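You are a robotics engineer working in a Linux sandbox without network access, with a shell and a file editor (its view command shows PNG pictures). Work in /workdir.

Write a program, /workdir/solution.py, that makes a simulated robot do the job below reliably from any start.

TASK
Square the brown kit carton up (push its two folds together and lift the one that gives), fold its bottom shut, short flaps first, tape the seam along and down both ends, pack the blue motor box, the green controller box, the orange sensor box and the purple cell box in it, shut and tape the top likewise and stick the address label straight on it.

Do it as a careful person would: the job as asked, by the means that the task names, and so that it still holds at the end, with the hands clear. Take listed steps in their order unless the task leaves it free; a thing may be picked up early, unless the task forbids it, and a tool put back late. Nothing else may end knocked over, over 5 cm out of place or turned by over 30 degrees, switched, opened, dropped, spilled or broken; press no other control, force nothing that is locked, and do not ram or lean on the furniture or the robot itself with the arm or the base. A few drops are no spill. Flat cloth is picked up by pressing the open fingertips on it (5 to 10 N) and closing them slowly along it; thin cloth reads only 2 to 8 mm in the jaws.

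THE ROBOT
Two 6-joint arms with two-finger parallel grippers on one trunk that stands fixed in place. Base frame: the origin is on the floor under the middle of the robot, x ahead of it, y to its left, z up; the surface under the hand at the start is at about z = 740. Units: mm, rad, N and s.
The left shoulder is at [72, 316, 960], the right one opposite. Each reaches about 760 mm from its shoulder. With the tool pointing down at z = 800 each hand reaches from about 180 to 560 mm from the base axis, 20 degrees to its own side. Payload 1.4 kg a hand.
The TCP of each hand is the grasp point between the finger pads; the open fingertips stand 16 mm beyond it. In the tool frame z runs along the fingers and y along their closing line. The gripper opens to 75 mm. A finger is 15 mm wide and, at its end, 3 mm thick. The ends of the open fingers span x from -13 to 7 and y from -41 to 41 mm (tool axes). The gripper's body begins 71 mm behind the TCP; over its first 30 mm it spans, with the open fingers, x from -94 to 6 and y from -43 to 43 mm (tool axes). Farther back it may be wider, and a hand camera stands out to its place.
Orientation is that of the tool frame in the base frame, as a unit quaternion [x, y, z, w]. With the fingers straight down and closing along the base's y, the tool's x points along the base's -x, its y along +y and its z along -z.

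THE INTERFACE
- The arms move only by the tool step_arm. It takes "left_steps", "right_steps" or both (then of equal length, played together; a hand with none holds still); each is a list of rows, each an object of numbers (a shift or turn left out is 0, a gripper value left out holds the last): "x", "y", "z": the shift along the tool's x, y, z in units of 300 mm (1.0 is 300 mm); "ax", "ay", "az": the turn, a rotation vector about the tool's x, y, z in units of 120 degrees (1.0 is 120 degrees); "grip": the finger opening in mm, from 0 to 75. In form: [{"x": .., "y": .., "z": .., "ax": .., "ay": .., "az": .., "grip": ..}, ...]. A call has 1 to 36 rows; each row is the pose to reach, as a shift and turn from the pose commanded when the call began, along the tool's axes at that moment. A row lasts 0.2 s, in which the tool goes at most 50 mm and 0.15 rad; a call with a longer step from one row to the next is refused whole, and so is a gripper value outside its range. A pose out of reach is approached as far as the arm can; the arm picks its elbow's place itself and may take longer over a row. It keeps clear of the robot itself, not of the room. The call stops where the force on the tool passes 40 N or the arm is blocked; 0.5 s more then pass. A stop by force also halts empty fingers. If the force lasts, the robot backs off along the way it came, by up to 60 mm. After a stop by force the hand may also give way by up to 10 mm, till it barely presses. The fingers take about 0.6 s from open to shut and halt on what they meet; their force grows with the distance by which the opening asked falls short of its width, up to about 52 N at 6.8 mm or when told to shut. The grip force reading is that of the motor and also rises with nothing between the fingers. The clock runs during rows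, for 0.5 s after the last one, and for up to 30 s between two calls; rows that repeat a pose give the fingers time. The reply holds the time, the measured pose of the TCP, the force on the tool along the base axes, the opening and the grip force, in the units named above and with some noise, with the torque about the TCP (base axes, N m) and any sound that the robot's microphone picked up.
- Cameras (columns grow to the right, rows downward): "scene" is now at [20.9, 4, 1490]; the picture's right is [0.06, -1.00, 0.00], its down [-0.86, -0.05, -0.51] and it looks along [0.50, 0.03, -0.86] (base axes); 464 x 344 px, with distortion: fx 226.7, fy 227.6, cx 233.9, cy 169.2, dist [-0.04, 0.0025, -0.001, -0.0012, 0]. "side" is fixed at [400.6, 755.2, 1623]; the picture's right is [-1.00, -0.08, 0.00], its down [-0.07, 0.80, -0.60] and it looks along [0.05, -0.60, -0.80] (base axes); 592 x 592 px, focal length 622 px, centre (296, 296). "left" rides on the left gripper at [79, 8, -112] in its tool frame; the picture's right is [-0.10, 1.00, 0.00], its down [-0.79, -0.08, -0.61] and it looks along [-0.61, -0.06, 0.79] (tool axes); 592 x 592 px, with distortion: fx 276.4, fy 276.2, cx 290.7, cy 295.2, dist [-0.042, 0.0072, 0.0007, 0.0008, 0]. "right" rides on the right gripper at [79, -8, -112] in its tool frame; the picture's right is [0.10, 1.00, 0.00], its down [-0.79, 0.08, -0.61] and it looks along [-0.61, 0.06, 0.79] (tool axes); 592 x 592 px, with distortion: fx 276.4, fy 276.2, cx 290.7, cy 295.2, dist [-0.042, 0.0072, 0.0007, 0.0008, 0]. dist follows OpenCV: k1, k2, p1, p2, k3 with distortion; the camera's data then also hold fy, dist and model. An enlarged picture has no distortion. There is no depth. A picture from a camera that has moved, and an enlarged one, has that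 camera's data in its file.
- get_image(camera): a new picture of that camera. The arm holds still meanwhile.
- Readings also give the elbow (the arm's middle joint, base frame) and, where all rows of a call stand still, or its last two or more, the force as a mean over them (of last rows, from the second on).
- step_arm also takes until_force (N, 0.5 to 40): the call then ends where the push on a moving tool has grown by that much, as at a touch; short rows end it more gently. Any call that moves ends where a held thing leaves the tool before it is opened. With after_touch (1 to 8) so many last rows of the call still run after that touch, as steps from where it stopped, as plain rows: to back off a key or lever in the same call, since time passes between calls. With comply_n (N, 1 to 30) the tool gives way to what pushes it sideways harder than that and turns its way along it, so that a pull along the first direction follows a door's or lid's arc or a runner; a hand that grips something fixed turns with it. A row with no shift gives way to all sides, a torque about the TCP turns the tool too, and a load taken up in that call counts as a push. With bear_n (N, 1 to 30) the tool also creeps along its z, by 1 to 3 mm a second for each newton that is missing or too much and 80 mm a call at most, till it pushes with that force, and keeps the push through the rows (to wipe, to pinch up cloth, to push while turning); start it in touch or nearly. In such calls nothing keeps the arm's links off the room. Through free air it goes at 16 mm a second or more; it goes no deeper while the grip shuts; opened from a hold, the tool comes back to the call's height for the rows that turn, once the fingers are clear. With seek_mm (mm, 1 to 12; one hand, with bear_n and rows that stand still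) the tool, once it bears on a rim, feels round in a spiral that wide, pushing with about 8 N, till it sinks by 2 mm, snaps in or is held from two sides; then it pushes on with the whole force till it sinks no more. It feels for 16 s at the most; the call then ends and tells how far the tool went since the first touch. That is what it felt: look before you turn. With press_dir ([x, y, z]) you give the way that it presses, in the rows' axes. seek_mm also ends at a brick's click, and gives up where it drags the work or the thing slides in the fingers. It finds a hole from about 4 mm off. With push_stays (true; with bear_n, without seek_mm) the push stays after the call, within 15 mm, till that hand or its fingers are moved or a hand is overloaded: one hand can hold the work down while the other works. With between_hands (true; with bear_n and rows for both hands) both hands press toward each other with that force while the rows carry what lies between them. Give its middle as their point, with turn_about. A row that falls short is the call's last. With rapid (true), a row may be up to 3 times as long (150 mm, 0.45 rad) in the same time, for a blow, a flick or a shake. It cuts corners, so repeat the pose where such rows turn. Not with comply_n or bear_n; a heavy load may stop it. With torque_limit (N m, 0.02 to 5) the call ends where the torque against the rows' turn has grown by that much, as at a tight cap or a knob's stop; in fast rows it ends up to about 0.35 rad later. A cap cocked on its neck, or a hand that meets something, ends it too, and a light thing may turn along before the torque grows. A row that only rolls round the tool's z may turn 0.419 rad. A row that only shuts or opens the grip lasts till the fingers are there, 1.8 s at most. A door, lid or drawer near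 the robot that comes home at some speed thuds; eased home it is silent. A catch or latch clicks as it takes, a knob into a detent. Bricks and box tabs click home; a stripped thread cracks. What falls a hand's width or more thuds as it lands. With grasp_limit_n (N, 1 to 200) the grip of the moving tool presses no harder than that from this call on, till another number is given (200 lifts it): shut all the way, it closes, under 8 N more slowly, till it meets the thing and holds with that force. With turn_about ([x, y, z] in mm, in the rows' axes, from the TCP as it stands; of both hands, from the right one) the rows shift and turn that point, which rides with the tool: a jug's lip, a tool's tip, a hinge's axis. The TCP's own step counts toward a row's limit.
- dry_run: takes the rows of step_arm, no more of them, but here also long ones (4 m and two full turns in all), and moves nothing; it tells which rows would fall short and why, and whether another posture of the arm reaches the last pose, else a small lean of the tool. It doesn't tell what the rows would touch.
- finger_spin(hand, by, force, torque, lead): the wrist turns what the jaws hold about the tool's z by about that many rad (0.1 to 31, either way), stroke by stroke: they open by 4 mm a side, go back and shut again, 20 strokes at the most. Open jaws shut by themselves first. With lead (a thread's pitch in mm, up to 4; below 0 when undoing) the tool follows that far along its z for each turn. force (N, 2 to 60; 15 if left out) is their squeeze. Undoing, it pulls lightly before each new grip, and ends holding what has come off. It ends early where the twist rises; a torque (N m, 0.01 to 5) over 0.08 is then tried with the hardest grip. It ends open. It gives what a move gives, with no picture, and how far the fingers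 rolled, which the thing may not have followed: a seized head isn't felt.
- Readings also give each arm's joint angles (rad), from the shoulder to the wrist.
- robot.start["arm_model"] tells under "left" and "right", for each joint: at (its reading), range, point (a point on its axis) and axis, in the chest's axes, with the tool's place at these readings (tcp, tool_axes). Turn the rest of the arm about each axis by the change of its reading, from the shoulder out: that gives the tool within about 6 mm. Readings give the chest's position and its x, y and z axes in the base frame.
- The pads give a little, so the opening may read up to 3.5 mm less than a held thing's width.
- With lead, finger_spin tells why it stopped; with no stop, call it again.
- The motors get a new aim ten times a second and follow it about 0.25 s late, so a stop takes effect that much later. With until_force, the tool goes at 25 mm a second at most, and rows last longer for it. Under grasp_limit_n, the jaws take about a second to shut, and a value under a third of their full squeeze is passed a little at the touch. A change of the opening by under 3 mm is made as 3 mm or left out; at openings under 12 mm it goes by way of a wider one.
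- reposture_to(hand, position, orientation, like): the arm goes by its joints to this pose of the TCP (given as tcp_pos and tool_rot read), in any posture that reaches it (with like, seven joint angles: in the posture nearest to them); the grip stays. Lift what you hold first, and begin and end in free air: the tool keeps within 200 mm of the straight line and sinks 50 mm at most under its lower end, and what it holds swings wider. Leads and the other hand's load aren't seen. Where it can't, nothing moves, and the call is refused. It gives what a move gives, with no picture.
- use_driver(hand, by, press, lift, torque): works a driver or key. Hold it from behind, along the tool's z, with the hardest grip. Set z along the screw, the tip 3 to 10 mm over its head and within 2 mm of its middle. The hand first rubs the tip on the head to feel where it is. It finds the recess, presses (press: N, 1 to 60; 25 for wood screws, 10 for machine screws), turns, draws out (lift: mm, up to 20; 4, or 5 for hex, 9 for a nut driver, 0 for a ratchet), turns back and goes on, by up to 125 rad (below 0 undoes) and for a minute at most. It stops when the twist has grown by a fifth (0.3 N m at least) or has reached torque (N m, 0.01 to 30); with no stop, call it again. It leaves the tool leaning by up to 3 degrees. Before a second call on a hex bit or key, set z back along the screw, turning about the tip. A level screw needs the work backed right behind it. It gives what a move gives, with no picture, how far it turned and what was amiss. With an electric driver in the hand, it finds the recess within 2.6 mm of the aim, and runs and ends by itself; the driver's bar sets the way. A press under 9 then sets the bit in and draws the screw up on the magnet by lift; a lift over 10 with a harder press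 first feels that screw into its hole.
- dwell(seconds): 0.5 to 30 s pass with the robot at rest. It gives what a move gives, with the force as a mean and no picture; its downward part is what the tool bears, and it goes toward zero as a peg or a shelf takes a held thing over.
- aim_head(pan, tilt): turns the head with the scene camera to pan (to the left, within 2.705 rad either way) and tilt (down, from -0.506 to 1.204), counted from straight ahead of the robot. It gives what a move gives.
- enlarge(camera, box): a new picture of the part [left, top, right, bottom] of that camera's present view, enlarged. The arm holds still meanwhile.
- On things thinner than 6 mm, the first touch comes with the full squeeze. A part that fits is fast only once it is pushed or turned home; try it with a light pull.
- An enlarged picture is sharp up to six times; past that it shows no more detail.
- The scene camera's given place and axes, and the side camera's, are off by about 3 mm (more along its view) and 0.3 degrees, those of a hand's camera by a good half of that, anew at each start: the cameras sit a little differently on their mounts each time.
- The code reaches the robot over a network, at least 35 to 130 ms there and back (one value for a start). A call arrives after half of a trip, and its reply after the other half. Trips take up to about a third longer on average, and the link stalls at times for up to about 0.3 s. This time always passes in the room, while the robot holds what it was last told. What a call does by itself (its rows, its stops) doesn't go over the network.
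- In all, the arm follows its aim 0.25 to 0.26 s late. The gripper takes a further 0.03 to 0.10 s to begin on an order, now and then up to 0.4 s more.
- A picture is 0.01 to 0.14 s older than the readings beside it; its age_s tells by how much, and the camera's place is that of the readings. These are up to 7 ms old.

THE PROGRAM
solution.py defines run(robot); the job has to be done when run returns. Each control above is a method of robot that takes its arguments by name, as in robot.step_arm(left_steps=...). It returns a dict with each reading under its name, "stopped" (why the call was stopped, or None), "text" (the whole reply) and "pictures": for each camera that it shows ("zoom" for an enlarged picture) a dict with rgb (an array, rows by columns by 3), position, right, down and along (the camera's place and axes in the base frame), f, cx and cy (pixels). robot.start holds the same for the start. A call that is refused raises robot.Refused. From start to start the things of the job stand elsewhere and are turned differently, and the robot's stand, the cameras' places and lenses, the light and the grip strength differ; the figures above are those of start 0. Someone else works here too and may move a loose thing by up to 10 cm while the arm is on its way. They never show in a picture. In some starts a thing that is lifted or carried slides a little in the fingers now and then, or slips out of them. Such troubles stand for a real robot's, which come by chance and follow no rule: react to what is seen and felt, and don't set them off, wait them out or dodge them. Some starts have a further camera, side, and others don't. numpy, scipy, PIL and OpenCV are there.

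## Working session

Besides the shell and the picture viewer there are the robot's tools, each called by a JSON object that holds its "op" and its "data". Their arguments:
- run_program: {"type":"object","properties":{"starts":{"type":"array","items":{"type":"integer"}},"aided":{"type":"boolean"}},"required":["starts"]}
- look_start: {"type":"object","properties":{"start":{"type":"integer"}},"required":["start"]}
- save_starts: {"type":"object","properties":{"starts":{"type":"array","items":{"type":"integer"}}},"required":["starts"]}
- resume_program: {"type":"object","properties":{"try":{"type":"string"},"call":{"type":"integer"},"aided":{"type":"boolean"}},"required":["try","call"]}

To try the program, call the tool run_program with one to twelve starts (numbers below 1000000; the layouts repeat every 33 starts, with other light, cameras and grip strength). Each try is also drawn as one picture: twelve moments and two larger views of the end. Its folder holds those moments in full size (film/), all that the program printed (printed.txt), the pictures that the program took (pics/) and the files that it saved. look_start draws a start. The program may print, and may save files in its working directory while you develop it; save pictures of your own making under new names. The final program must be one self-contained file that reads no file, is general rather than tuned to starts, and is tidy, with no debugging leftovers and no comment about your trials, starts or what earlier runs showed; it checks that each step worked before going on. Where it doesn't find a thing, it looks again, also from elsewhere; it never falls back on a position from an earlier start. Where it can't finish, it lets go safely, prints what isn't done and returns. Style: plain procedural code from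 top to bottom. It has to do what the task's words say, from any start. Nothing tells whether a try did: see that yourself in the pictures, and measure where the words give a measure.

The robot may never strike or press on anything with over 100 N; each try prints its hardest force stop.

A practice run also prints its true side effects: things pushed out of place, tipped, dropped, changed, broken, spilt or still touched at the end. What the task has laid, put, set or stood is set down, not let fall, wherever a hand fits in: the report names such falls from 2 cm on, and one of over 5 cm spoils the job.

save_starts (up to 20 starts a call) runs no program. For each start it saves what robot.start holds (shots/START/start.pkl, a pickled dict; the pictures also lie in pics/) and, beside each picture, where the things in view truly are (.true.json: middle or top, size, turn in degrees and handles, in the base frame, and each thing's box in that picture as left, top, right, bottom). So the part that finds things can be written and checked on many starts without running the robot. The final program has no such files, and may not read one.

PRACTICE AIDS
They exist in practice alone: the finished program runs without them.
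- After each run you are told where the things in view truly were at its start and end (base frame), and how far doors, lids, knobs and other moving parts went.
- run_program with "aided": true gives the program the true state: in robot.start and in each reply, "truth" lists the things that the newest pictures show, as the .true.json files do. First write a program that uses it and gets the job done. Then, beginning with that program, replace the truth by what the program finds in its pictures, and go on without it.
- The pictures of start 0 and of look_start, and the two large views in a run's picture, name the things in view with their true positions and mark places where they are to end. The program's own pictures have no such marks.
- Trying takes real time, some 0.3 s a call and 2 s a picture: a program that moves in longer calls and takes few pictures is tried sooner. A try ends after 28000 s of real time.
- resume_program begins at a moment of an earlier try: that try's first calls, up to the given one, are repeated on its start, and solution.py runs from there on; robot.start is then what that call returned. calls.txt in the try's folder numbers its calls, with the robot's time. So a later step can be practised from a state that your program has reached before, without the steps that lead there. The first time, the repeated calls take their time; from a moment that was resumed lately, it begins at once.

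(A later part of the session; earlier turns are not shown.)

```bash
cd /workdir; cat src/clear.py src/see.py src/cal.py
```

```text
# ---------------------------------------------------------------- keeping clear

def hand_balls(opening):
    """Balls (x, y, z, radius in the tool frame) that mark out a hand."""
    balls = []
    for z, back, thick in ((16, -10, 3), (0, -22, 6), (-17, -40, 12), (-32, -60, 20), (-43, -96, 27), (-66, -96, 27)):
        balls += [(x, s * (opening / 2 + thick), z, 0) for s in (-1, 1) for x in np.linspace(back, 6, 1 + math.ceil((6 - back) / 26))]
    balls += [(x, y, -74, 10) for x in (-85, -57, -30, -3) for y in (-34, 0, 34)]
    balls += [(-44, 0, z, 31) for z in (-105, -135, -165, -185)]
    return np.array(balls + [(10, 0, -118, 8), (40, 0, -118, 8), (79, 0, -117, 23)], float)


def arm_balls(hand, T, opening):
    """Balls in the base frame that mark out an arm with its tool at T."""
    points, own = chain(hand, joints_for(hand, T)[0])[0], hand_balls(opening)
    links = [np.column_stack([np.linspace(points[i], points[i + 1], n), np.full(n, r)]) for i, n, r in ((1, 7, 45), (2, 7, 42), (3, 3, 36))]
    own = np.vstack([own, S["held"].get(hand, np.zeros((0, 4)))])
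    return np.vstack([np.column_stack([at(T, own[:, :3]), own[:, 3]]), *links])


def distance(balls, blocks):
    """The least distance from balls to blocks (pose, half size, and the radius of their upright edges)."""
    least = 1000.0
    for T, half, *radius in blocks:
        r = radius[0] if radius else 0.0
        d = np.abs((balls[:, :3] - T[:3, 3]) @ T[:3, :3]) - half + (r, r, 0)
        d = np.column_stack([np.linalg.norm(np.maximum(d[:, :2], 0), axis=1) + np.minimum(d[:, :2].max(1), 0) - r, d[:, 2]])
        least = min(least, (np.linalg.norm(np.maximum(d, 0), axis=1) + np.minimum(d.max(1), 0) - balls[:, 3]).min())
    return least


def between(a, b):
    return (np.linalg.norm(a[:, None, :3] - b[None, :, :3], axis=2) - a[:, 3:] - b[:, 3]).min()


def blocks_but(names):
    return [block for name, blocks in S["things"].items() if name not in names for block in blocks]


def holding(hand, T, balls, weight=0.0, centre=(0, 0, 0)):
    """Notes that a hand carries a thing, which lies at T in the tool's frame."""
    S["held"][hand] = np.column_stack([at(T, balls[:, :3]), balls[:, 3]])
    S["load"][hand] = weight, at(T, centre)


def room(hand, poses, opening=None, but=()):
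    """How near an arm comes to the things on the table, but for some, at these poses."""
    opening = width(hand) if opening is None else opening
    return distance(np.vstack([arm_balls(hand, T, opening) for T in poses]), blocks_but(but))


def route(hand, B, opening):
    """Poses on a way by the joints to B, with the arm raised as far as the things in between need."""
    a, b = motor_joints(hand, S["aim"][hand])[0], motor_joints(hand, B)[0]
    enough = min(25, room(hand, [S["aim"][hand]], opening), room(hand, [B], opening)) - 3
    best = -1000, [B]
    for lifts in sorted(itertools.product((0, 0.15, 0.3, 0.5), repeat=2), key=sum):
        raised = [np.clip(q + lift * vec(0, -0.7, -0.6, 0.5, 0, 0), np.minimum(q, LOW + 0.15), np.maximum(q, HIGH - 0.15))
                  for q, lift in zip((a, b), lifts)]
        stops = [a, *raised, b]
        path = [true_pose(hand, p + (q - p) * t) for p, q in zip(stops, stops[1:])
                for t in np.linspace(0, 1, 1 + math.ceil(np.abs(q - p).max() / 0.11))[1:]][:-1] + [B]
        if reach_margin(hand, path) >= 0:
            best = max(best, (room(hand, path, opening), path), key=lambda c: c[0])
            if best[0] >= enough:
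                break
    if best[0] < enough: print('tight route',hand,best[0],enough)
    return best[1]


def travel(goals, grips=None, **options):
    """A quick move through free air; where the arms would meet on the way, one goes after the other."""
    for h in S["stopped"] & set(goals):
        start_afresh(h)
    opening = {h: max(width(h), (grips or {}).get(h, 0)) for h in HANDS}
    paths = {h: route(h, T, opening[h]) for h, T in goals.items()}
    plans = [[paths]]
    if len(paths) == 2:
        plans += [[{h: paths[h]} for h in order] for order in (HANDS, HANDS[::-1])]

    def apart(plan):
        now, least = dict(S["aim"]), 30.0
        for part in plan:
            for k in range(max(map(len, part.values()))):
                now.update({h: p[min(k, len(p) - 1)] for h, p in part.items()})
                least = min(least, between(*(arm_balls(h, now[h], opening[h]) for h in HANDS)))
        return least

    for part in max(plans, key=apart):
        stop = move(part, speed=380, turn=1.2, grips=grips, **options)
        if stop:
            return stop


# ---------------------------------------------------------------- cameras

def camera_pose(pic):
    R = np.column_stack([pic["right"], pic["down"], pic["along"]])
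    return pose(pic["position"], Rotation.from_matrix(R).as_matrix())


def picture(camera, points=None):
    """A new picture with its camera's true pose under "C"; with points, an enlargement round them."""
    if points is None:
        pic = dict(call("get_image", camera=camera)["pictures"][camera])
    else:
        whole = S["lens"][camera]
        C = where(camera) @ S["mount"][camera] if camera in HANDS else whole["C"]
        px = project(whole, C, points)
        h, w = whole["rgb"].shape[:2]
        middle, half = (px.min(0) + px.max(0)) / 2, min(0.5, max(1 / 12, (np.ptp(px, axis=0) / (w, h)).max() / 2)) * vec(w, h)
        middle = np.clip(middle, half, (w, h) - half)
        box = [int(round(v)) for v in (*(middle - half), *(middle + half))]
        pic = dict(call("enlarge", camera=camera, box=box)["pictures"]["zoom"])
    if camera in HANDS:
        pic["q"] = under_load(camera, joints_for(camera, camera_pose(pic) @ inv(S["given mount"][camera]))[0])
        pic["C"] = true_pose(camera, pic["q"]) @ S["mount"][camera]
    else:
        pic["C"] = camera_pose(pic) @ S["mount"][camera]
        pic["hidden"] = behind_arms(pic)
    if points is None:
        S["lens"][camera] = pic
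    return pic


def behind_arms(pic):
    """The pixels of a picture that the arms, and what they hold, may cover."""
    mask = np.zeros(pic["rgb"].shape[:2], np.uint8)
    balls = np.vstack([arm_balls(h, where(h), width(h)) for h in HANDS])
    depth = (balls[:, :3] - pic["C"][:3, 3]) @ pic["C"][:3, 2]
    for p, r in zip(project(pic, pic["C"], balls[:, :3]), pic["f"] * (balls[:, 3] + 16) / np.maximum(depth, 100)):
        cv2.circle(mask, (int(p[0]), int(p[1])), int(r), 1, -1)
    return mask > 0


def project(pic, C, points):
    """Pixels of base-frame points in a picture taken from camera pose C."""
    p = (np.asarray(points, float) - C[:3, 3]) @ C[:3, :3]
    depth = np.maximum(p[..., 2], 1.0)
    a, b = np.clip(p[..., 0] / depth, -2, 2), np.clip(p[..., 1] / depth, -2, 2)
    k1, k2, p1, p2, k3 = pic.get("dist", np.zeros(5))
    r = a * a + b * b
    a, b = a * k + 2 * p1 * a * b + p2 * (r + 2 * a * a), b * k + p1 * (r + 2 * b * b) + 2 * p2 * a * b
    return np.stack([pic["cx"] - 0.5 + pic["f"] * a, pic["cy"] - 0.5 + pic.get("fy", pic["f"]) * b], -1)


def rays(pic, C, pixels):
    K = np.array([[pic["f"], 0, pic["cx"] - 0.5], [0, pic.get("fy", pic["f"]), pic["cy"] - 0.5], [0, 0, 1]])
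    p = cv2.undistortPoints(np.asarray(pixels, float).reshape(-1, 1, 2), K, np.asarray(pic.get("dist", np.zeros(5)), float))[:, 0]
    return np.column_stack([p, np.ones(len(p))]) @ C[:3, :3].T


def on_plane(pic, C, pixels, height):
    d = rays(pic, C, pixels)
    return C[:3, 3] + d * ((height - C[2, 3]) / np.minimum(d[:, 2], -1e-3))[:, None]


def plan_view(pic, image, height, area, step=2.0):
    """An image of a picture laid out on a level plane: rows go along x, columns along y."""
    x, y = np.meshgrid(np.arange(area[0], area[1], step), np.arange(area[2], area[3], step), indexing="ij")
    px = project(pic, pic["C"], np.stack([x, y, np.full_like(x, height)], -1)).astype(np.float32)
    return cv2.remap(np.asarray(image, np.float32), px[..., 0], px[..., 1], cv2.INTER_LINEAR)


def find_shape(pic, likeness, height, shape, size, yaws, area, step=2.0, rim=8.0):
    """The best place and turn for a level shape that is alike inside and unlike round it, and its score.
    shape(x, y) tells how far outside a point lies; size is how far the shape reaches from its origin."""
    view = plan_view(pic, likeness, height, area, step)
    n = int((size + 2 * rim) / step)
    x, y = np.meshgrid(np.arange(-n, n + 1) * step, np.arange(-n, n + 1) * step, indexing="ij")
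    best = None, -1.0
    for yaw in yaws:
        c, s = math.cos(math.radians(yaw)), math.sin(math.radians(yaw))
        out = shape(c * x + s * y, c * y - s * x)
        inside, ring = np.clip(0.5 - out / step, 0, 1), np.clip(0.5 - (out - rim) / step, 0, 1)
        ring = ring - inside
        score = cv2.filter2D(view, -1, inside / inside.sum() - 0.5 * ring / ring.sum(), borderType=cv2.BORDER_CONSTANT)
        i, j = np.unravel_index(score.argmax(), score.shape)
        if score[i, j] > best[1]:
            best = pose([area[0] + i * step, area[2] + j * step, height], rot(Z, yaw)), float(score[i, j])
    return best


def oblong(half):
    return lambda x, y: np.maximum(np.abs(x) - half[0], np.abs(y) - half[1])


# ---------------------------------------------------------------- fitting models to pictures

CORNERS = np.array([[a, b, c] for a in (-1, 1) for b in (-1, 1) for c in (-1, 1)], float)


def brownness(pic):
    if "brown" not in pic:
        rgb = cv2.GaussianBlur(np.asarray(pic["rgb"], np.float32), (0, 0), 0.7)
        pic["light"] = rgb.sum(2)
        pic["brown"] = (rgb[..., 1] - rgb[..., 2]) / (pic["light"] + 40)
    return pic["brown"]


def sample(image, pixels):
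    p = np.asarray(pixels, np.float32)
    return cv2.remap(image, p[..., 0], p[..., 1], cv2.INTER_LINEAR, borderMode=cv2.BORDER_REPLICATE)


def outline(pic, C, blocks, spacing=6.0):
    """Points on the outline of some blocks (pose, half size): block, place in it, pixel, outward normal."""
    h, w = pic["rgb"].shape[:2]
    mask = np.zeros((2 * h, 2 * w), np.uint8)
    which, local, ahead, middle = [], [], [], []
    for k, (T, half) in enumerate(blocks):
        corners = CORNERS * half
        if ((at(T, corners) - C[:3, 3]) @ C[:3, 2]).min() < 30:
            continue
        px = project(pic, C, at(T, corners))
        hull = cv2.convexHull(px.astype(np.float32), returnPoints=False)[:, 0]
        rim = []
        for a, b in zip(hull, np.roll(hull, -1)):
            n = int(min(200, np.linalg.norm(px[a] - px[b]) / spacing))
            rim.append(corners[a] + np.linspace(0, 1, 6)[:, None] * (corners[b] - corners[a]))
            if n:
                p = corners[a] + ((np.arange(n) + 0.5) / n)[:, None] * (corners[b] - corners[a])
                which += [k] * n
                local.append(p)
                ahead.append(at(T, p + unit(corners[b] - corners[a])))
                middle += [px.mean(0)] * n
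        cv2.fillPoly(mask, [np.int32((project(pic, C, at(T, np.vstack(rim))) * 2 + 0.5) * 8)], 1, shift=3)
    if not which:
        return np.zeros(0, int), np.zeros((0, 3)), np.zeros((0, 2)), np.zeros((0, 2))
    which, local = np.array(which), np.vstack(local)
    px = project(pic, C, place(blocks, which, local))
    along = project(pic, C, np.vstack(ahead)) - px
    normal = along[:, ::-1] * (1, -1) / (np.linalg.norm(along, axis=1, keepdims=True) + 1e-9)
    normal *= np.sign(((px - np.array(middle)) * normal).sum(1, keepdims=True))
    keep = (px > 3).all(1) & (px < (w - 4, h - 4)).all(1)
    for d in (1.2, 4, 8):
        probe = np.clip(np.int32((px + d * normal) * 2 + 1), 0, (2 * w - 1, 2 * h - 1))
        keep &= mask[probe[:, 1], probe[:, 0]] == 0
        if "hidden" in pic:
            keep &= ~pic["hidden"][probe[:, 1] // 2, probe[:, 0] // 2]
    return which[keep], local[keep], px[keep], normal[keep]


def place(blocks, which, local):
    T = np.array([b[0] for b in blocks])[which]
    return np.einsum("nij,nj->ni", T[:, :3, :3], local) + T[:, :3, 3]


def brown_edges(pic, px, normal, reach):
    """How far along each normal the brown card ends, and whether that edge was seen."""
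    steps = np.arange(-reach - 5, reach + 5.01, 0.5)
    line = px[:, None] + steps[None, :, None] * normal[:, None]
    brown, light = sample(brownness(pic), line), sample(pic["light"], line)
    drop = brown[:, 7:-13] - brown[:, 13:-7]
    drop = np.where((light[:, 20:] > 0.5 * light[:, :-20]) & (brown[:, :-20] - brown[:, 20:] > 0.04), drop, 0)
    s = steps[10:-10]
    best = (drop * np.exp(-0.5 * (s / reach) ** 2)).argmax(1)
    near = np.abs(s[None] - s[best][:, None]) <= 1.5
    weight = np.where(near, np.maximum(drop - 0.6 * drop[np.arange(len(px)), best][:, None], 0), 0) + 1e-9 * near
    return (weight * s).sum(1) / weight.sum(1), drop[np.arange(len(px)), best] > 0.025


def fit(pics, build, x, sigma, reaches, guess=None, near=1.5):
    """Fits numbers x, each good to about sigma, so that the blocks that build(x) gives with the camera poses
    lie on the edges in the pictures. Gives x, and for each picture how many outline points agree of how many."""
    start, x, sigma = np.array(x, float), np.array(x if guess is None else guess, float), np.array(sigma, float)
    for reach in reaches:
        cameras, blocks = build(x)
        found = []
        for pic, C in zip(pics, cameras):
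            which, local, px, normal = outline(pic, C, blocks)
            shift, seen = brown_edges(pic, px, normal, reach) if len(px) else (np.zeros(0), np.zeros(0, bool))
            found.append((which[seen], local[seen], (px + shift[:, None] * normal)[seen], normal[seen], len(px)))

        def misses(x):
            cameras, blocks = build(x)
            return np.concatenate([((project(pic, C, place(blocks, f[0], f[1])) - f[2]) * f[3]).sum(1)
                                   for pic, C, f in zip(pics, cameras, found)])

        r = misses(x)
        J = np.column_stack([(misses(x + d) - r) / 0.01 for d in np.diag(sigma) * 0.01])
        step = np.zeros(len(x))
        for scale in (reach / 2, reach / 3, reach / 4, reach / 5):
            weight = 0.3 / max(1.0, reach / 6) ** 2 / (1 + ((r + J @ step) / max(scale, 0.6)) ** 2)
            step = -np.linalg.solve(J.T @ (J * weight[:, None]) + np.eye(len(x)), J.T @ (weight * r) + (x - start) / sigma)
        x = x + step * sigma
    parts = np.split(np.abs(misses(x)), np.cumsum([len(f[0]) for f in found])[:-1])
    return x, [(int((p < near).sum()), f[4]) for p, f in zip(parts, found)]


# ---------------------------------------------------------------- the carton

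CARD, LONG, SHORT, HIGH_WALL = 3.5, 220.0, 150.0, 101.0
WALLS = ("front", "right", "back", "left")


def panels(T, angle, flaps=None):
    """The carton's twelve panels. T lies under the middle of its front wall, x along it, z into the carton;
    angle is that between the walls; flaps holds the angle by which each (wall, end) is folded in."""
    hinge = T @ pose([-LONG / 2, 0, CARD])
    blocks = {}
    for wall, length, turn in zip(WALLS, (LONG, SHORT) * 2, (angle, 180 - angle) * 2):
        middle = hinge @ pose([length / 2, 0, -CARD / 2])
        blocks[wall] = middle, vec(length / 2, HIGH_WALL / 2, CARD / 2)
        inset, reach = (0.0, 77.0) if length == LONG else (CARD, 69.0)
        for end in (-1, 1):
            crease = middle @ pose([0, end * (HIGH_WALL / 2 - inset), 0], rot(X, end * (flaps or {}).get((wall, end), 0.0)))
            blocks[wall, end] = crease @ pose([0, end * (inset + reach / 2), 0]), vec(length / 2 - 3, reach / 2, CARD / 2)
        hinge = hinge @ pose([length, 0, 0], rot(Y, -turn))
    return blocks


# ---------------------------------------------------------------- learning where the hands truly are

PARK = {h: pose([190, 500 * SIDE[h], 985], tool_axes(-Z, -X)) for h in HANDS}


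def on_table(x):
    return pose([x[0], x[1], TABLE], rot(Z, x[2]))


def table_numbers(T):
    return vec(T[0, 3], T[1, 3], math.degrees(math.atan2(T[1, 0], T[0, 0])))


def find_flat_carton():
    """The pose of the flat carton, and the picture that shows it."""
    for pan, tilt in ((0.0, 1.04), (0.2, 0.95), (-0.2, 1.15)):
        call("aim_head", pan=pan, tilt=tilt)
        pic = picture("scene")
        brown = np.clip((brownness(pic) - 0.04) / 0.04, 0, 1)
        T, score = find_shape(pic, brown, TABLE + 9, oblong((185, 125)), 224, range(-135, -44, 3), (150, 800, -450, 450), 4.0, 12.0)
        if score < 0.6:
            continue
        pic = picture("scene", at(T, CORNERS * (215, 160, 0)))
        x, agree = fit([pic], lambda x: ([pic["C"]], list(panels(on_table(x), 2).values())),
                       table_numbers(T @ pose([-75, 0, 0])), (15, 15, 4), (14, 8, 5, 3))
        if agree[0][0] > 0.3 * agree[0][1]:
            return on_table(x), pic
    raise Trouble("I can't find the flat carton")


def viewpoints(hand, target, count):
    """Poses in widely different postures from which the hand's camera sees a point."""
    s, choices = SIDE[hand], []
    for x, y, z, roll in itertools.product((220, 300, 380, 460), (150, 230, 310), (960, 1030), range(0, 360, 20)):
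        eye = vec(x, s * y, z)
        R = tool_axes(target - eye, rot(Z, roll) @ X) @ rot(Y, 25)
        T = pose(eye - R @ vec(79, 0, -112), R)
        q, margin = motor_joints(hand, T)
        body = at(T, [[0, 41, 16], [0, -41, 16], [100, 0, -112], [-94, 0, -90], WRIST])
        clear = body[:, 2].min() > 845 and (s * body[:, 1]).min() > 35 and 185 < body[:, 0].min() and body[:, 0].max() < 570
        if margin > 0.15 and q[1] > 0.1 and q[2] < 2.3 and clear and np.linalg.norm(target - eye) < 450:
            choices.append((q * (1, 1, 1, 1, 1.5, 0.6), T))
    if len(choices) < count:
        raise Trouble("the carton is out of the hands' sight")
    chosen = [min(choices, key=lambda c: c[0][5])]
    while len(chosen) < count:
        chosen.append(max(choices, key=lambda c: min(np.linalg.norm(c[0] - d[0]) for d in chosen)))
    return [T for _, T in sorted(chosen, key=lambda c: c[0][5])]


def fingertip_pixel(light, guess):
    u, v = np.int32(np.round(guess))
    big = cv2.resize(light[v - 16:v + 24, u - 16:u + 16], None, fx=4, fy=4, interpolation=cv2.INTER_CUBIC)
    dark, bright = np.percentile(big[-24:], 15), np.median(big[:40])
    parts = cv2.connectedComponents(np.uint8(big < (dark + bright) / 2))[1]
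    rows, columns = np.nonzero(parts == np.bincount(parts[-1], parts[-1] > 0).argmax())
    if bright < 1.5 * dark + 20 or rows.min() < 4:
        return guess
    return vec(u - 16.4 + columns[rows < rows.min() + 6].mean() / 4, v - 16.5 + rows.min() / 4)


def camera_mount(hand, pics):
    """Where the camera sits on the hand, from where it sees the open fingertips."""
    M, tips = S["given mount"][hand], np.array([[6.2, -39.15, 16], [6.2, 39.15, 16]])
    light = np.sort([np.asarray(p["rgb"], np.float32).sum(2) for p in pics], 0)[-2]
    guess = project(pics[0], M, tips)
    seen = np.array([fingertip_pixel(light, g) for g in guess])
    J = np.column_stack([(project(pics[0], shifted(M, d), tips) - guess).ravel() for d in np.eye(3)])
    return shifted(M, np.linalg.solve(J.T @ J + np.eye(3) * 0.05, J.T @ (seen - guess).ravel()))


def solve_errors(carton, scene, pics):
    """Fits the arms' errors, the head camera's error and the carton's place to the pictures of the carton."""
    mounts = {h: camera_mount(h, pics[h]) for h in HANDS}
    arm = [1.0, 1.5, 1.5, 3.5, 2.5, 3.5, 10, 10, 7, 0.4, 0.4, 0.05] + [0.7] * 3 + [0.17] * 3

    def mount(hand, x):
        return pose(TIP) @ nudge(x[12:18]) @ pose(-TIP) @ mounts[hand]

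    def cameras(hand, x):
        return [true_pose(hand, p["q"], x[:12]) @ mount(hand, x) for p in pics[hand]]

    flat = list(panels(carton, 2).values())
    first = [fit(pics[h], lambda x: (cameras(h, x), flat), np.zeros(18), arm, (40, 30, 20, 12, 8))[0] for h in HANDS]
    x, agree = fit([scene] + pics["left"] + pics["right"],
                   lambda x: ([scene["C"] @ nudge(x[3:9])] + cameras("left", x[9:27]) + cameras("right", x[27:]),
                              list(panels(on_table(x), 2).values())),
                   np.r_[table_numbers(carton), np.zeros(42)], [8, 8, 2, 3, 3, 6, 0.3, 0.3, 0.3] + arm * 2, (6, 4, 3, 3),
                   np.r_[table_numbers(carton), np.zeros(6), first[0], first[1]])
    good = np.array([a > 0.3 * n for a, n in agree[1:]])
    if min(part.mean() for part in np.split(good, 2)) < 0.7:
        return None
    S["mount"]["scene"] = S["mount"]["scene"] @ nudge(x[3:9])
    S["lens"]["scene"]["C"] = camera_pose(S["lens"]["scene"]) @ S["mount"]["scene"]
    for h, part in zip(HANDS, (x[9:27], x[27:])):
        S["error"][h], S["mount"][h] = part[:12], mount(h, part)
        S["aim"][h] = true_pose(h, joints_for(h, S["sent"][h])[0])
    return on_table(x)


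def calibrate():
    """Looks at the flat carton with every camera; gives the carton's pose."""
    start = S["robot"].start["pictures"]
    S["given mount"] = {h: inv(read_pose(h)) @ camera_pose(start[h]) for h in HANDS}
    S["mount"] = dict(S["given mount"], scene=np.eye(4))
    S["lens"] = {h: start[h] for h in HANDS}
    for _ in range(3):
        travel(PARK, grips={h: 75 for h in HANDS})
        carton, scene = find_flat_carton()
        views = {h: viewpoints(h, at(carton, [75, 0, 0]), 5) for h in HANDS}
        pics = {h: [] for h in HANDS}
        for k in range(5):
            travel({h: views[h][k] for h in HANDS}, hold=2)
            for h in HANDS:
                pics[h].append(picture(h))
        note("calibration", (carton, scene, pics))
        carton = solve_errors(carton, scene, pics)
        if carton is not None:
            return carton
    raise Trouble("the hands' cameras don't agree on where the carton is")
```

```bash
cd /workdir; cat src/carton.py src/things.py
```

```text
# ---------------------------------------------------------------- finding the squared carton

STANCES = {"lying": rot(X, 0), "bottom up": rot(X, -90), "bottom away": rot(X, 180), "upright": rot(X, 90), "on end": rot(Y, -90) @ rot(X, -90)}
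SHORT_FLAPS, LONG_FLAPS = ("left", "right"), ("front", "back")
BOTTOM, TOP = -1, 1
HALF = vec(LONG / 2 + CARD, SHORT / 2 + CARD)


def carton_pose(stance, x):
    """The pose of the carton's middle from its x, y, turn and the angle between its walls."""
    lying = CARD + SHORT / 2 * math.sin(math.radians(x[3]))
    height = {"bottom up": HIGH_WALL / 2 + 77, "upright": (HIGH_WALL + CARD) / 2, "on end": HALF[0]}.get(stance, lying)
    return pose([x[0], x[1], TABLE + height], rot(Z, x[2]) @ STANCES[stance])


def tube(stance, x, flaps=None):
    a = math.radians(x[3])
    foot = pose([-SHORT / 2 * math.cos(a), 0, -CARD - SHORT / 2 * math.sin(a)])
    return panels(carton_pose(stance, x) @ foot, x[3], S["flaps"] if flaps is None else flaps)


def carton_is(stance, x):
    S["carton"] = stance, np.array(x, float)
    S["things"]["carton"] = list(tube(stance, x).values())


def carton_room(stance, x, flaps=None):
    """How near the carton would be to the other things, and to slipping off the table."""
    spots = np.array([[a, b, 0] for a in np.linspace(-1, 1, 5) for b in (-1, 1)])
    points = np.vstack([at(T, spots * half) for T, half in tube(stance, x, flaps).values()])
    free = distance(np.pad(points, ((0, 0), (0, 1))), blocks_but(("table", "carton")))
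    return min(free, x[0] - S["edge"] - 45 - 45 * abs(math.sin(math.radians(x[2]))))


def silhouette(pic, blocks, scale):
    mask = np.zeros([n // scale for n in pic["rgb"].shape[:2]], np.uint8)
    for px in project(pic, pic["C"], np.array([at(T, CORNERS * half) for T, half in blocks]).reshape(-1, 8, 3)):
        cv2.fillConvexPoly(mask, cv2.convexHull(np.int32(((px + 0.5) / scale - 0.5) * 8)), 1, shift=3)
    return mask > 0


def climb(score, x, steps, rounds=4):
    """Climbs to the best score near x with ever finer steps."""
    x, best = np.array(x, float), score(x)
    for size in 0.5 ** np.arange(rounds):
        for _ in range(12):
            before = best
            for d in np.diag(steps)[np.flatnonzero(steps)] * size:
                for trial in (x + d, x - d):
                    value = score(trial)
                    if value > best:
                        x, best = trial, value
                        break
            if best == before:
                break
    return x, best


def match_carton(pic, stance, x, widely):
    """The carton's numbers that fit a picture's brown best, the share of its outline that is seen there, and of how many points."""
    h, w = pic["rgb"].shape[:2]
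    brown = np.clip((brownness(pic) - 0.055) / 0.015, -1, 1) * ~pic["hidden"]
    brown = cv2.resize(brown, (w // 2, h // 2), interpolation=cv2.INTER_AREA)
    rigid = S["flaps"] != {}

    def score(x):
        return brown[silhouette(pic, tube(stance, x).values(), 2)].sum() if 1 < x[3] < 136 else -1e9

    starts = [np.array(x, float)]
    if widely:
        starts += [x + vec(a, b, c, 0) for a in (-70, 70) for b in (-70, 70) for c in (-40, 0, 40)]
    x = max((climb(score, s, (16, 16, 8, 0 if rigid else 12), 3) for s in starts), key=lambda c: c[1])[0]
    x, [(good, count)] = fit([pic], lambda x: ([pic["C"]], list(tube(stance, x).values())), x, (10, 10, 5, 1 if rigid else 8), (8, 5, 3, 3), near=2.3)
    return x, good / max(1, count), count


def carton_picture(span):
    pic = picture("scene", vec(*S["carton"][1][:2], TABLE + 110) + CORNERS * (span - 40, span, 110))
    note("carton", (pic, *S["carton"], dict(S["flaps"])))
    return pic


def find_carton(others=()):
    """Looks for the carton with the hands out of the way; it may also have one of some other stances."""
    travel(PARK)
    stance, x = S["carton"]
    for tilt, span in ((None, 230), (0.95, 400), (1.15, 400)):
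        if tilt:
            call("aim_head", pan=0.0, tilt=tilt)
            picture("scene")
        pic = carton_picture(span)
        found = [(*match_carton(pic, stance, x, span > 230), stance)]
        if found[0][1] < 0.75:
            found += [(*match_carton(pic, s, x, True), s) for s in (stance, *others)]
        seen, share, _, standing = max(found, key=lambda f: f[1])
        report(standing, seen, share)
        if share > 0.6:
            return carton_is(standing, seen)
    raise Trouble("I can't find the carton")


def carton_stayed(within=6.0):
    """Looks past the hands whether the carton is still where it was; if not, finds it anew."""
    stance, x = S["carton"]
    pic = carton_picture(230)
    seen, [(good, count)] = fit([pic], lambda x: ([pic["C"]], list(tube(stance, x).values())), x, (6, 6, 3, 0.5), (10, 6, 3, 3), near=2.3)
    print(f"[{DEV['n']}] stayed {seen-x} {good}/{count}")
    if good >= 0.6 * count and np.abs((seen - x) * (1, 1, 2, 0)).max() < within:
        return True
    find_carton()
    return False


def easiest(choices, ease, enough=10.0):
    """The first of some choices that is easy enough, or else the easiest."""
    best = -math.inf, None
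    for choice in choices:
        best = max(best, (ease(choice), choice), key=lambda b: b[0])
        if best[0] >= enough:
            break
    return best


def ease_of(keys, opening, but=("carton",), pressed=None):
    """How much room the hands' poses leave, in mm, to the other things and, also as commanded when pressing, to the ends of their reach."""
    reach = 120 * min(reach_margin(h, poses + (pressed or {}).get(h, [])) for h, poses in keys.items())
    if reach < 3:
        return reach - 50
    return min(reach, *(room(h, poses, opening, but) for h, poses in keys.items()))


def by_hand(steps):
    return {h: [step[h] for step in steps] for h in steps[0]}


# ---------------------------------------------------------------- finding the other things

BOXES = {"blue": (vec(37.5, 25, 14), 241, 18), "green": (vec(42.5, 27, 11), 146, 17),
         "orange": (vec(30, 22.5, 12), 33, 10), "purple": (vec(31, 20, 11), 293, 18)}
BOARD = TABLE + 8
LABEL, FEEDER = vec(57, 38, 0), (pose([26, 0, -37.5]), vec(59, 60, 37.5))
ROLL = vec(-107, 58.5, 0)


def colours(pic):
    """Hue in degrees, strength of colour and brightness of each pixel."""
    rgb = cv2.GaussianBlur(np.asarray(pic["rgb"], np.float32), (0, 0), 0.7)
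    a, b = ((rgb[..., k] - rgb[..., k + 1]) / (rgb.sum(2) + 40) for k in (0, 1))
    return np.degrees(np.arctan2(b, a)), np.hypot(a, b), rgb.mean(2)


def hued(pic, hue, spread, least=0.06):
    """1 where a picture has a hue, -1 where it has another, 0 where it is grey."""
    hues, strength, _ = colours(pic)
    return np.clip((spread - np.abs((hues - hue + 180) % 360 - 180)) / 3, -1, 1) * np.clip((strength - least) / 0.04 + 0.5, 0, 1)


def disc(centre, radius, heights):
    return np.array([centre + vec(radius * math.cos(a), radius * math.sin(a), z) for a in np.arange(24) * math.pi / 12 for z in heights])


def match(pic, guesses, parts):
    """Shifts and turns level poses till the parts (corners, likeness), painted in order, cover what is most like them.
    Gives the best pose, and the pixels under the last part."""
    likeness = np.array([like for _, like in parts])
    canvas = np.zeros(likeness.shape[1:], np.uint8)

    def score(T):
        canvas[:] = 0
        for k, (corners, _) in enumerate(parts):
            cv2.fillConvexPoly(canvas, cv2.convexHull(np.int32(project(pic, pic["C"], at(T, corners)) * 8)), k + 1, shift=3)
        x, y, w, h = cv2.boundingRect(canvas)
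        return sum(like[y:y + h, x:x + w][canvas[y:y + h, x:x + w] == k + 1].sum() for k, like in enumerate(likeness))

    def best_near(T):
        x = climb(lambda x: score(T @ pose([x[0], x[1], 0], rot(Z, x[2]))), np.zeros(3), (4, 4, 6), 5)[0]
        return T @ pose([x[0], x[1], 0], rot(Z, x[2]))

    T = max(map(best_near, guesses), key=score)
    score(T)
    return T, canvas == len(parts)


def share_of(likeness, pixels):
    return likeness[pixels].sum() / max(1, pixels.sum())


def round_about(T, span):
    return T[0, 3] - span, T[0, 3] + span, T[1, 3] - span, T[1, 3] + span


def see_box(pic, area, name, hidden=(), floor=BOARD):
    """A box's pose (its middle, x along it) in an area of the table, or None."""
    half, hue, spread = BOXES[name]
    hues, strength, light = colours(pic)
    like = hued(pic, hue, spread + np.interp(strength, (0.18, 0.24), (0, 10)), 0.05)
    like[silhouette(pic, [(T, size + 4) for T, size in hidden], 1)] = 0
    pale = np.clip((0.05 - strength) / 0.02, 0, 1) * np.clip(light / 120, 0, 1)
    T = find_shape(pic, np.maximum(like, 0) * (hues % 360 > 22) * np.clip(strength / 0.25, 0.3, 1), floor + half[2], oblong(half + 2), 55, range(0, 180, 15), area, 3.0)[0]
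    wood = cv2.dilate(np.float32(like < -0.5), np.ones((41, 41)))
    T, inside = match(pic, [T @ pose(0 * Z, rot(Z, a)) for a in (0, 45, 90, 135)], [(CORNERS * half, like + 0.4 * pale * wood)])
    return T if share_of(like, inside) > 0.15 else None


def see_gun(pic, area):
    """The tape gun's pose, from its red core and handle, or None."""
    red = hued(pic, 1, 10, 0.1)

    def shape(x, y):
        return np.minimum(np.hypot(x, y) - 37, oblong((66, 13))(x + 127, y + 25))

    T, score = find_shape(pic, np.maximum(red, 0), TABLE + 50, shape, 200, range(-90, 150, 5), area, 4.0, 12.0)
    if score < 0.4:
        return None
    red -= 0.3 * (1 - np.abs(red)) * np.clip(colours(pic)[2] / 100, 0, 1)
    T, core = match(pic, [shifted(T, -21 * Z)], [(CORNERS * (64.5, 10, 15.5) + (-127.5, -25, 0), red), (disc(0 * Z, 36.5, [27.5]), red)])
    return T @ pose(-ROLL) if share_of(red, core) > 0.4 else None


def see_label(pic, area):
    """The pose of the label on its feeder, with x toward the feeder's back, or None."""
    _, strength, light = colours(pic)
    view = plan_view(pic, light, TABLE + 75, area, 4.0)
    dark, bright = np.percentile(view[view > 0], (2, 99))
    white = np.clip((light - dark) / (bright - dark) * 4 - 2, -1, 1) * (strength < 0.12)

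    def shape(x, y):
        return np.where(x < -30, 100, oblong(LABEL)(x, y))

    T, score = find_shape(pic, (white + 1) / 2, TABLE + 75, shape, 70, range(-60, 61, 5), area, 3.0, 18.0)
    T, paper = match(pic, [T], [(at(FEEDER[0], CORNERS * (FEEDER[1] - (4, 4, 0))), -white), (CORNERS * LABEL, white)])
    feeder = silhouette(pic, [(T @ FEEDER[0], FEEDER[1])], 1) & ~paper
    return T if score > 0.4 and share_of(white, paper) > 0.2 and share_of(white, feeder) < -0.3 else None


def gun_blocks(G):
    """The tape gun: roller, roll, handle and side plate. G lies in the roller, with -x toward the handle."""
    return [(G, vec(12, 12, 26), 12), (G @ pose(ROLL), vec(55, 55, 29), 55), (G @ pose([-228, 33.5, 0]), vec(71, 11, 17)),
            (G @ pose([-50, 18, 0], rot(Z, -20)), vec(50, 22, 29))]


def it_is(name, T):
    """Notes where a thing lies, and gives that pose."""
    S["places"][name] = T
    S["things"][name] = gun_blocks(T) if name == "gun" else [(T, LABEL), (T @ FEEDER[0], FEEDER[1])] if name == "label" else [(T, BOXES[name][0])]
    return T


def see(name, pic, area):
    if name in BOXES:
        return see_box(pic, area, name, S["things"].get("carton", ()))
    return see_gun(pic, area) if name == "gun" else see_label(pic, area)


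def find(name, area):
    """Looks for a thing in an area with the head's camera, then all over the table, then with the head turned."""
    hand = "left" if name in BOXES else "right"
    travel({hand: PARK[hand]})
    for pan, region in ((0.0, area), (0.0, (190, 720, -660, 660)), (0.35 * SIDE[hand], (190, 720, -660, 660))):
        if pan:
            call("aim_head", pan=pan, tilt=1.04)
            picture("scene")
        T = see(name, picture("scene", [[x, y, z] for x in region[:2] for y in region[2:] for z in (TABLE, TABLE + 75)]), region)
        if T is not None:
            middle = T @ pose(ROLL - (35, 0, 0)) if name == "gun" else T
            T = see(name, picture("scene", at(middle, CORNERS * (170 if name == "gun" else 90, 90, 40))), round_about(middle, 170))
        if pan:
            call("aim_head", pan=0.0, tilt=1.04)
            picture("scene")
        if T is not None:
            report_thing(name, T)
            return it_is(name, T)
    raise Trouble(f"I can't find the {name}" + " box" * (name in BOXES))


def look_closely(hand, name):
    """Looks at a thing with the camera of the hand that hovers over it, or else with the head's; tells how far it is from where it was."""
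    before = S["places"][name]
    middle = before @ pose(ROLL - (35, 0, 0)) if name == "gun" else before
    T = see(name, picture(hand), round_about(middle, 150))
    if T is None:
        T = find(name, round_about(middle, 200))
    report_thing(name, T)
    if name in BOXES and T[:3, 0] @ before[:3, 0] < 0:
        T = T @ pose(0 * Z, rot(Z, 180))
    return np.linalg.norm(at(it_is(name, T), 50 * np.eye(3)) - at(before, 50 * np.eye(3)), axis=1).max()


def find_table(pic):
    """Where the table's top begins, and where the white sheet leans at its back."""
    area = (195, 860, -450, 450)
    things = [(T, half + 18) for T, half, *_ in blocks_but(("table", "stand"))]
    free = plan_view(pic, ~silhouette(pic, things, 1), TABLE, area, 3.0) > 0.9
    view = cv2.blur(plan_view(pic, pic["rgb"] * ~pic["hidden"][..., None], TABLE, area, 3.0), (3, 3))
    light = view.sum(2) + 1
    tint = view / light[..., None]
    bare = free & (tint[..., 0] < 0.36) & (light > 60)
    bare[:55] = bare[145:] = False
    tint, light = tint - np.median(tint[bare], 0), light / np.median(light[bare])

    def first(pixels, least, start):
        rows = np.convolve(pixels[start:].sum(1) > least, np.ones(8), "valid") == 8
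        return area[0] + 3.0 * (start + (rows.argmax() if rows.any() else len(rows)))

    S["edge"] = first((np.abs(tint).max(2) < 0.025) & (light > 0.65), 30, 0)
    foot = first((free & (tint[..., 0] > 0.008) & (light > 0.95))[:, 70:], 14, int((S["edge"] + 320 - area[0]) / 3))
    S["things"]["easel"] = [(pose([foot, 0, TABLE], rot(Y, 33)) @ pose([20, 0, 150]), vec(20, 350, 160))]


def note_board():
    """The board that the boxes lie on, from their places."""
    places = np.array([S["places"][name] for name in BOXES])
    turn = np.angle(np.sum((places[:, 0, 0] + 1j * places[:, 1, 0]) ** 4), deg=True) / 4
    S["things"]["board"] = [(on_table([*places[:, :2, 3].mean(0), turn]), vec(110, 110, BOARD - TABLE))]


def survey(flat):
    """Finds all the things round the flat carton."""
    S["things"]["carton"] = list(panels(flat, 2).values())
    travel(PARK)
    find("gun", (250, 700, -560, -120))
    find("label", (300, 700, -640, -320))
    area = (200, 680, 100, 600)
    for name in ("purple", "green", "blue", "orange"):
        find(name, area)
        area = round_about(pose(np.mean([T[:3, 3] for name, T in S["places"].items() if name in BOXES], 0)), 200)
    note_board()
    find_table(picture("scene"))
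```

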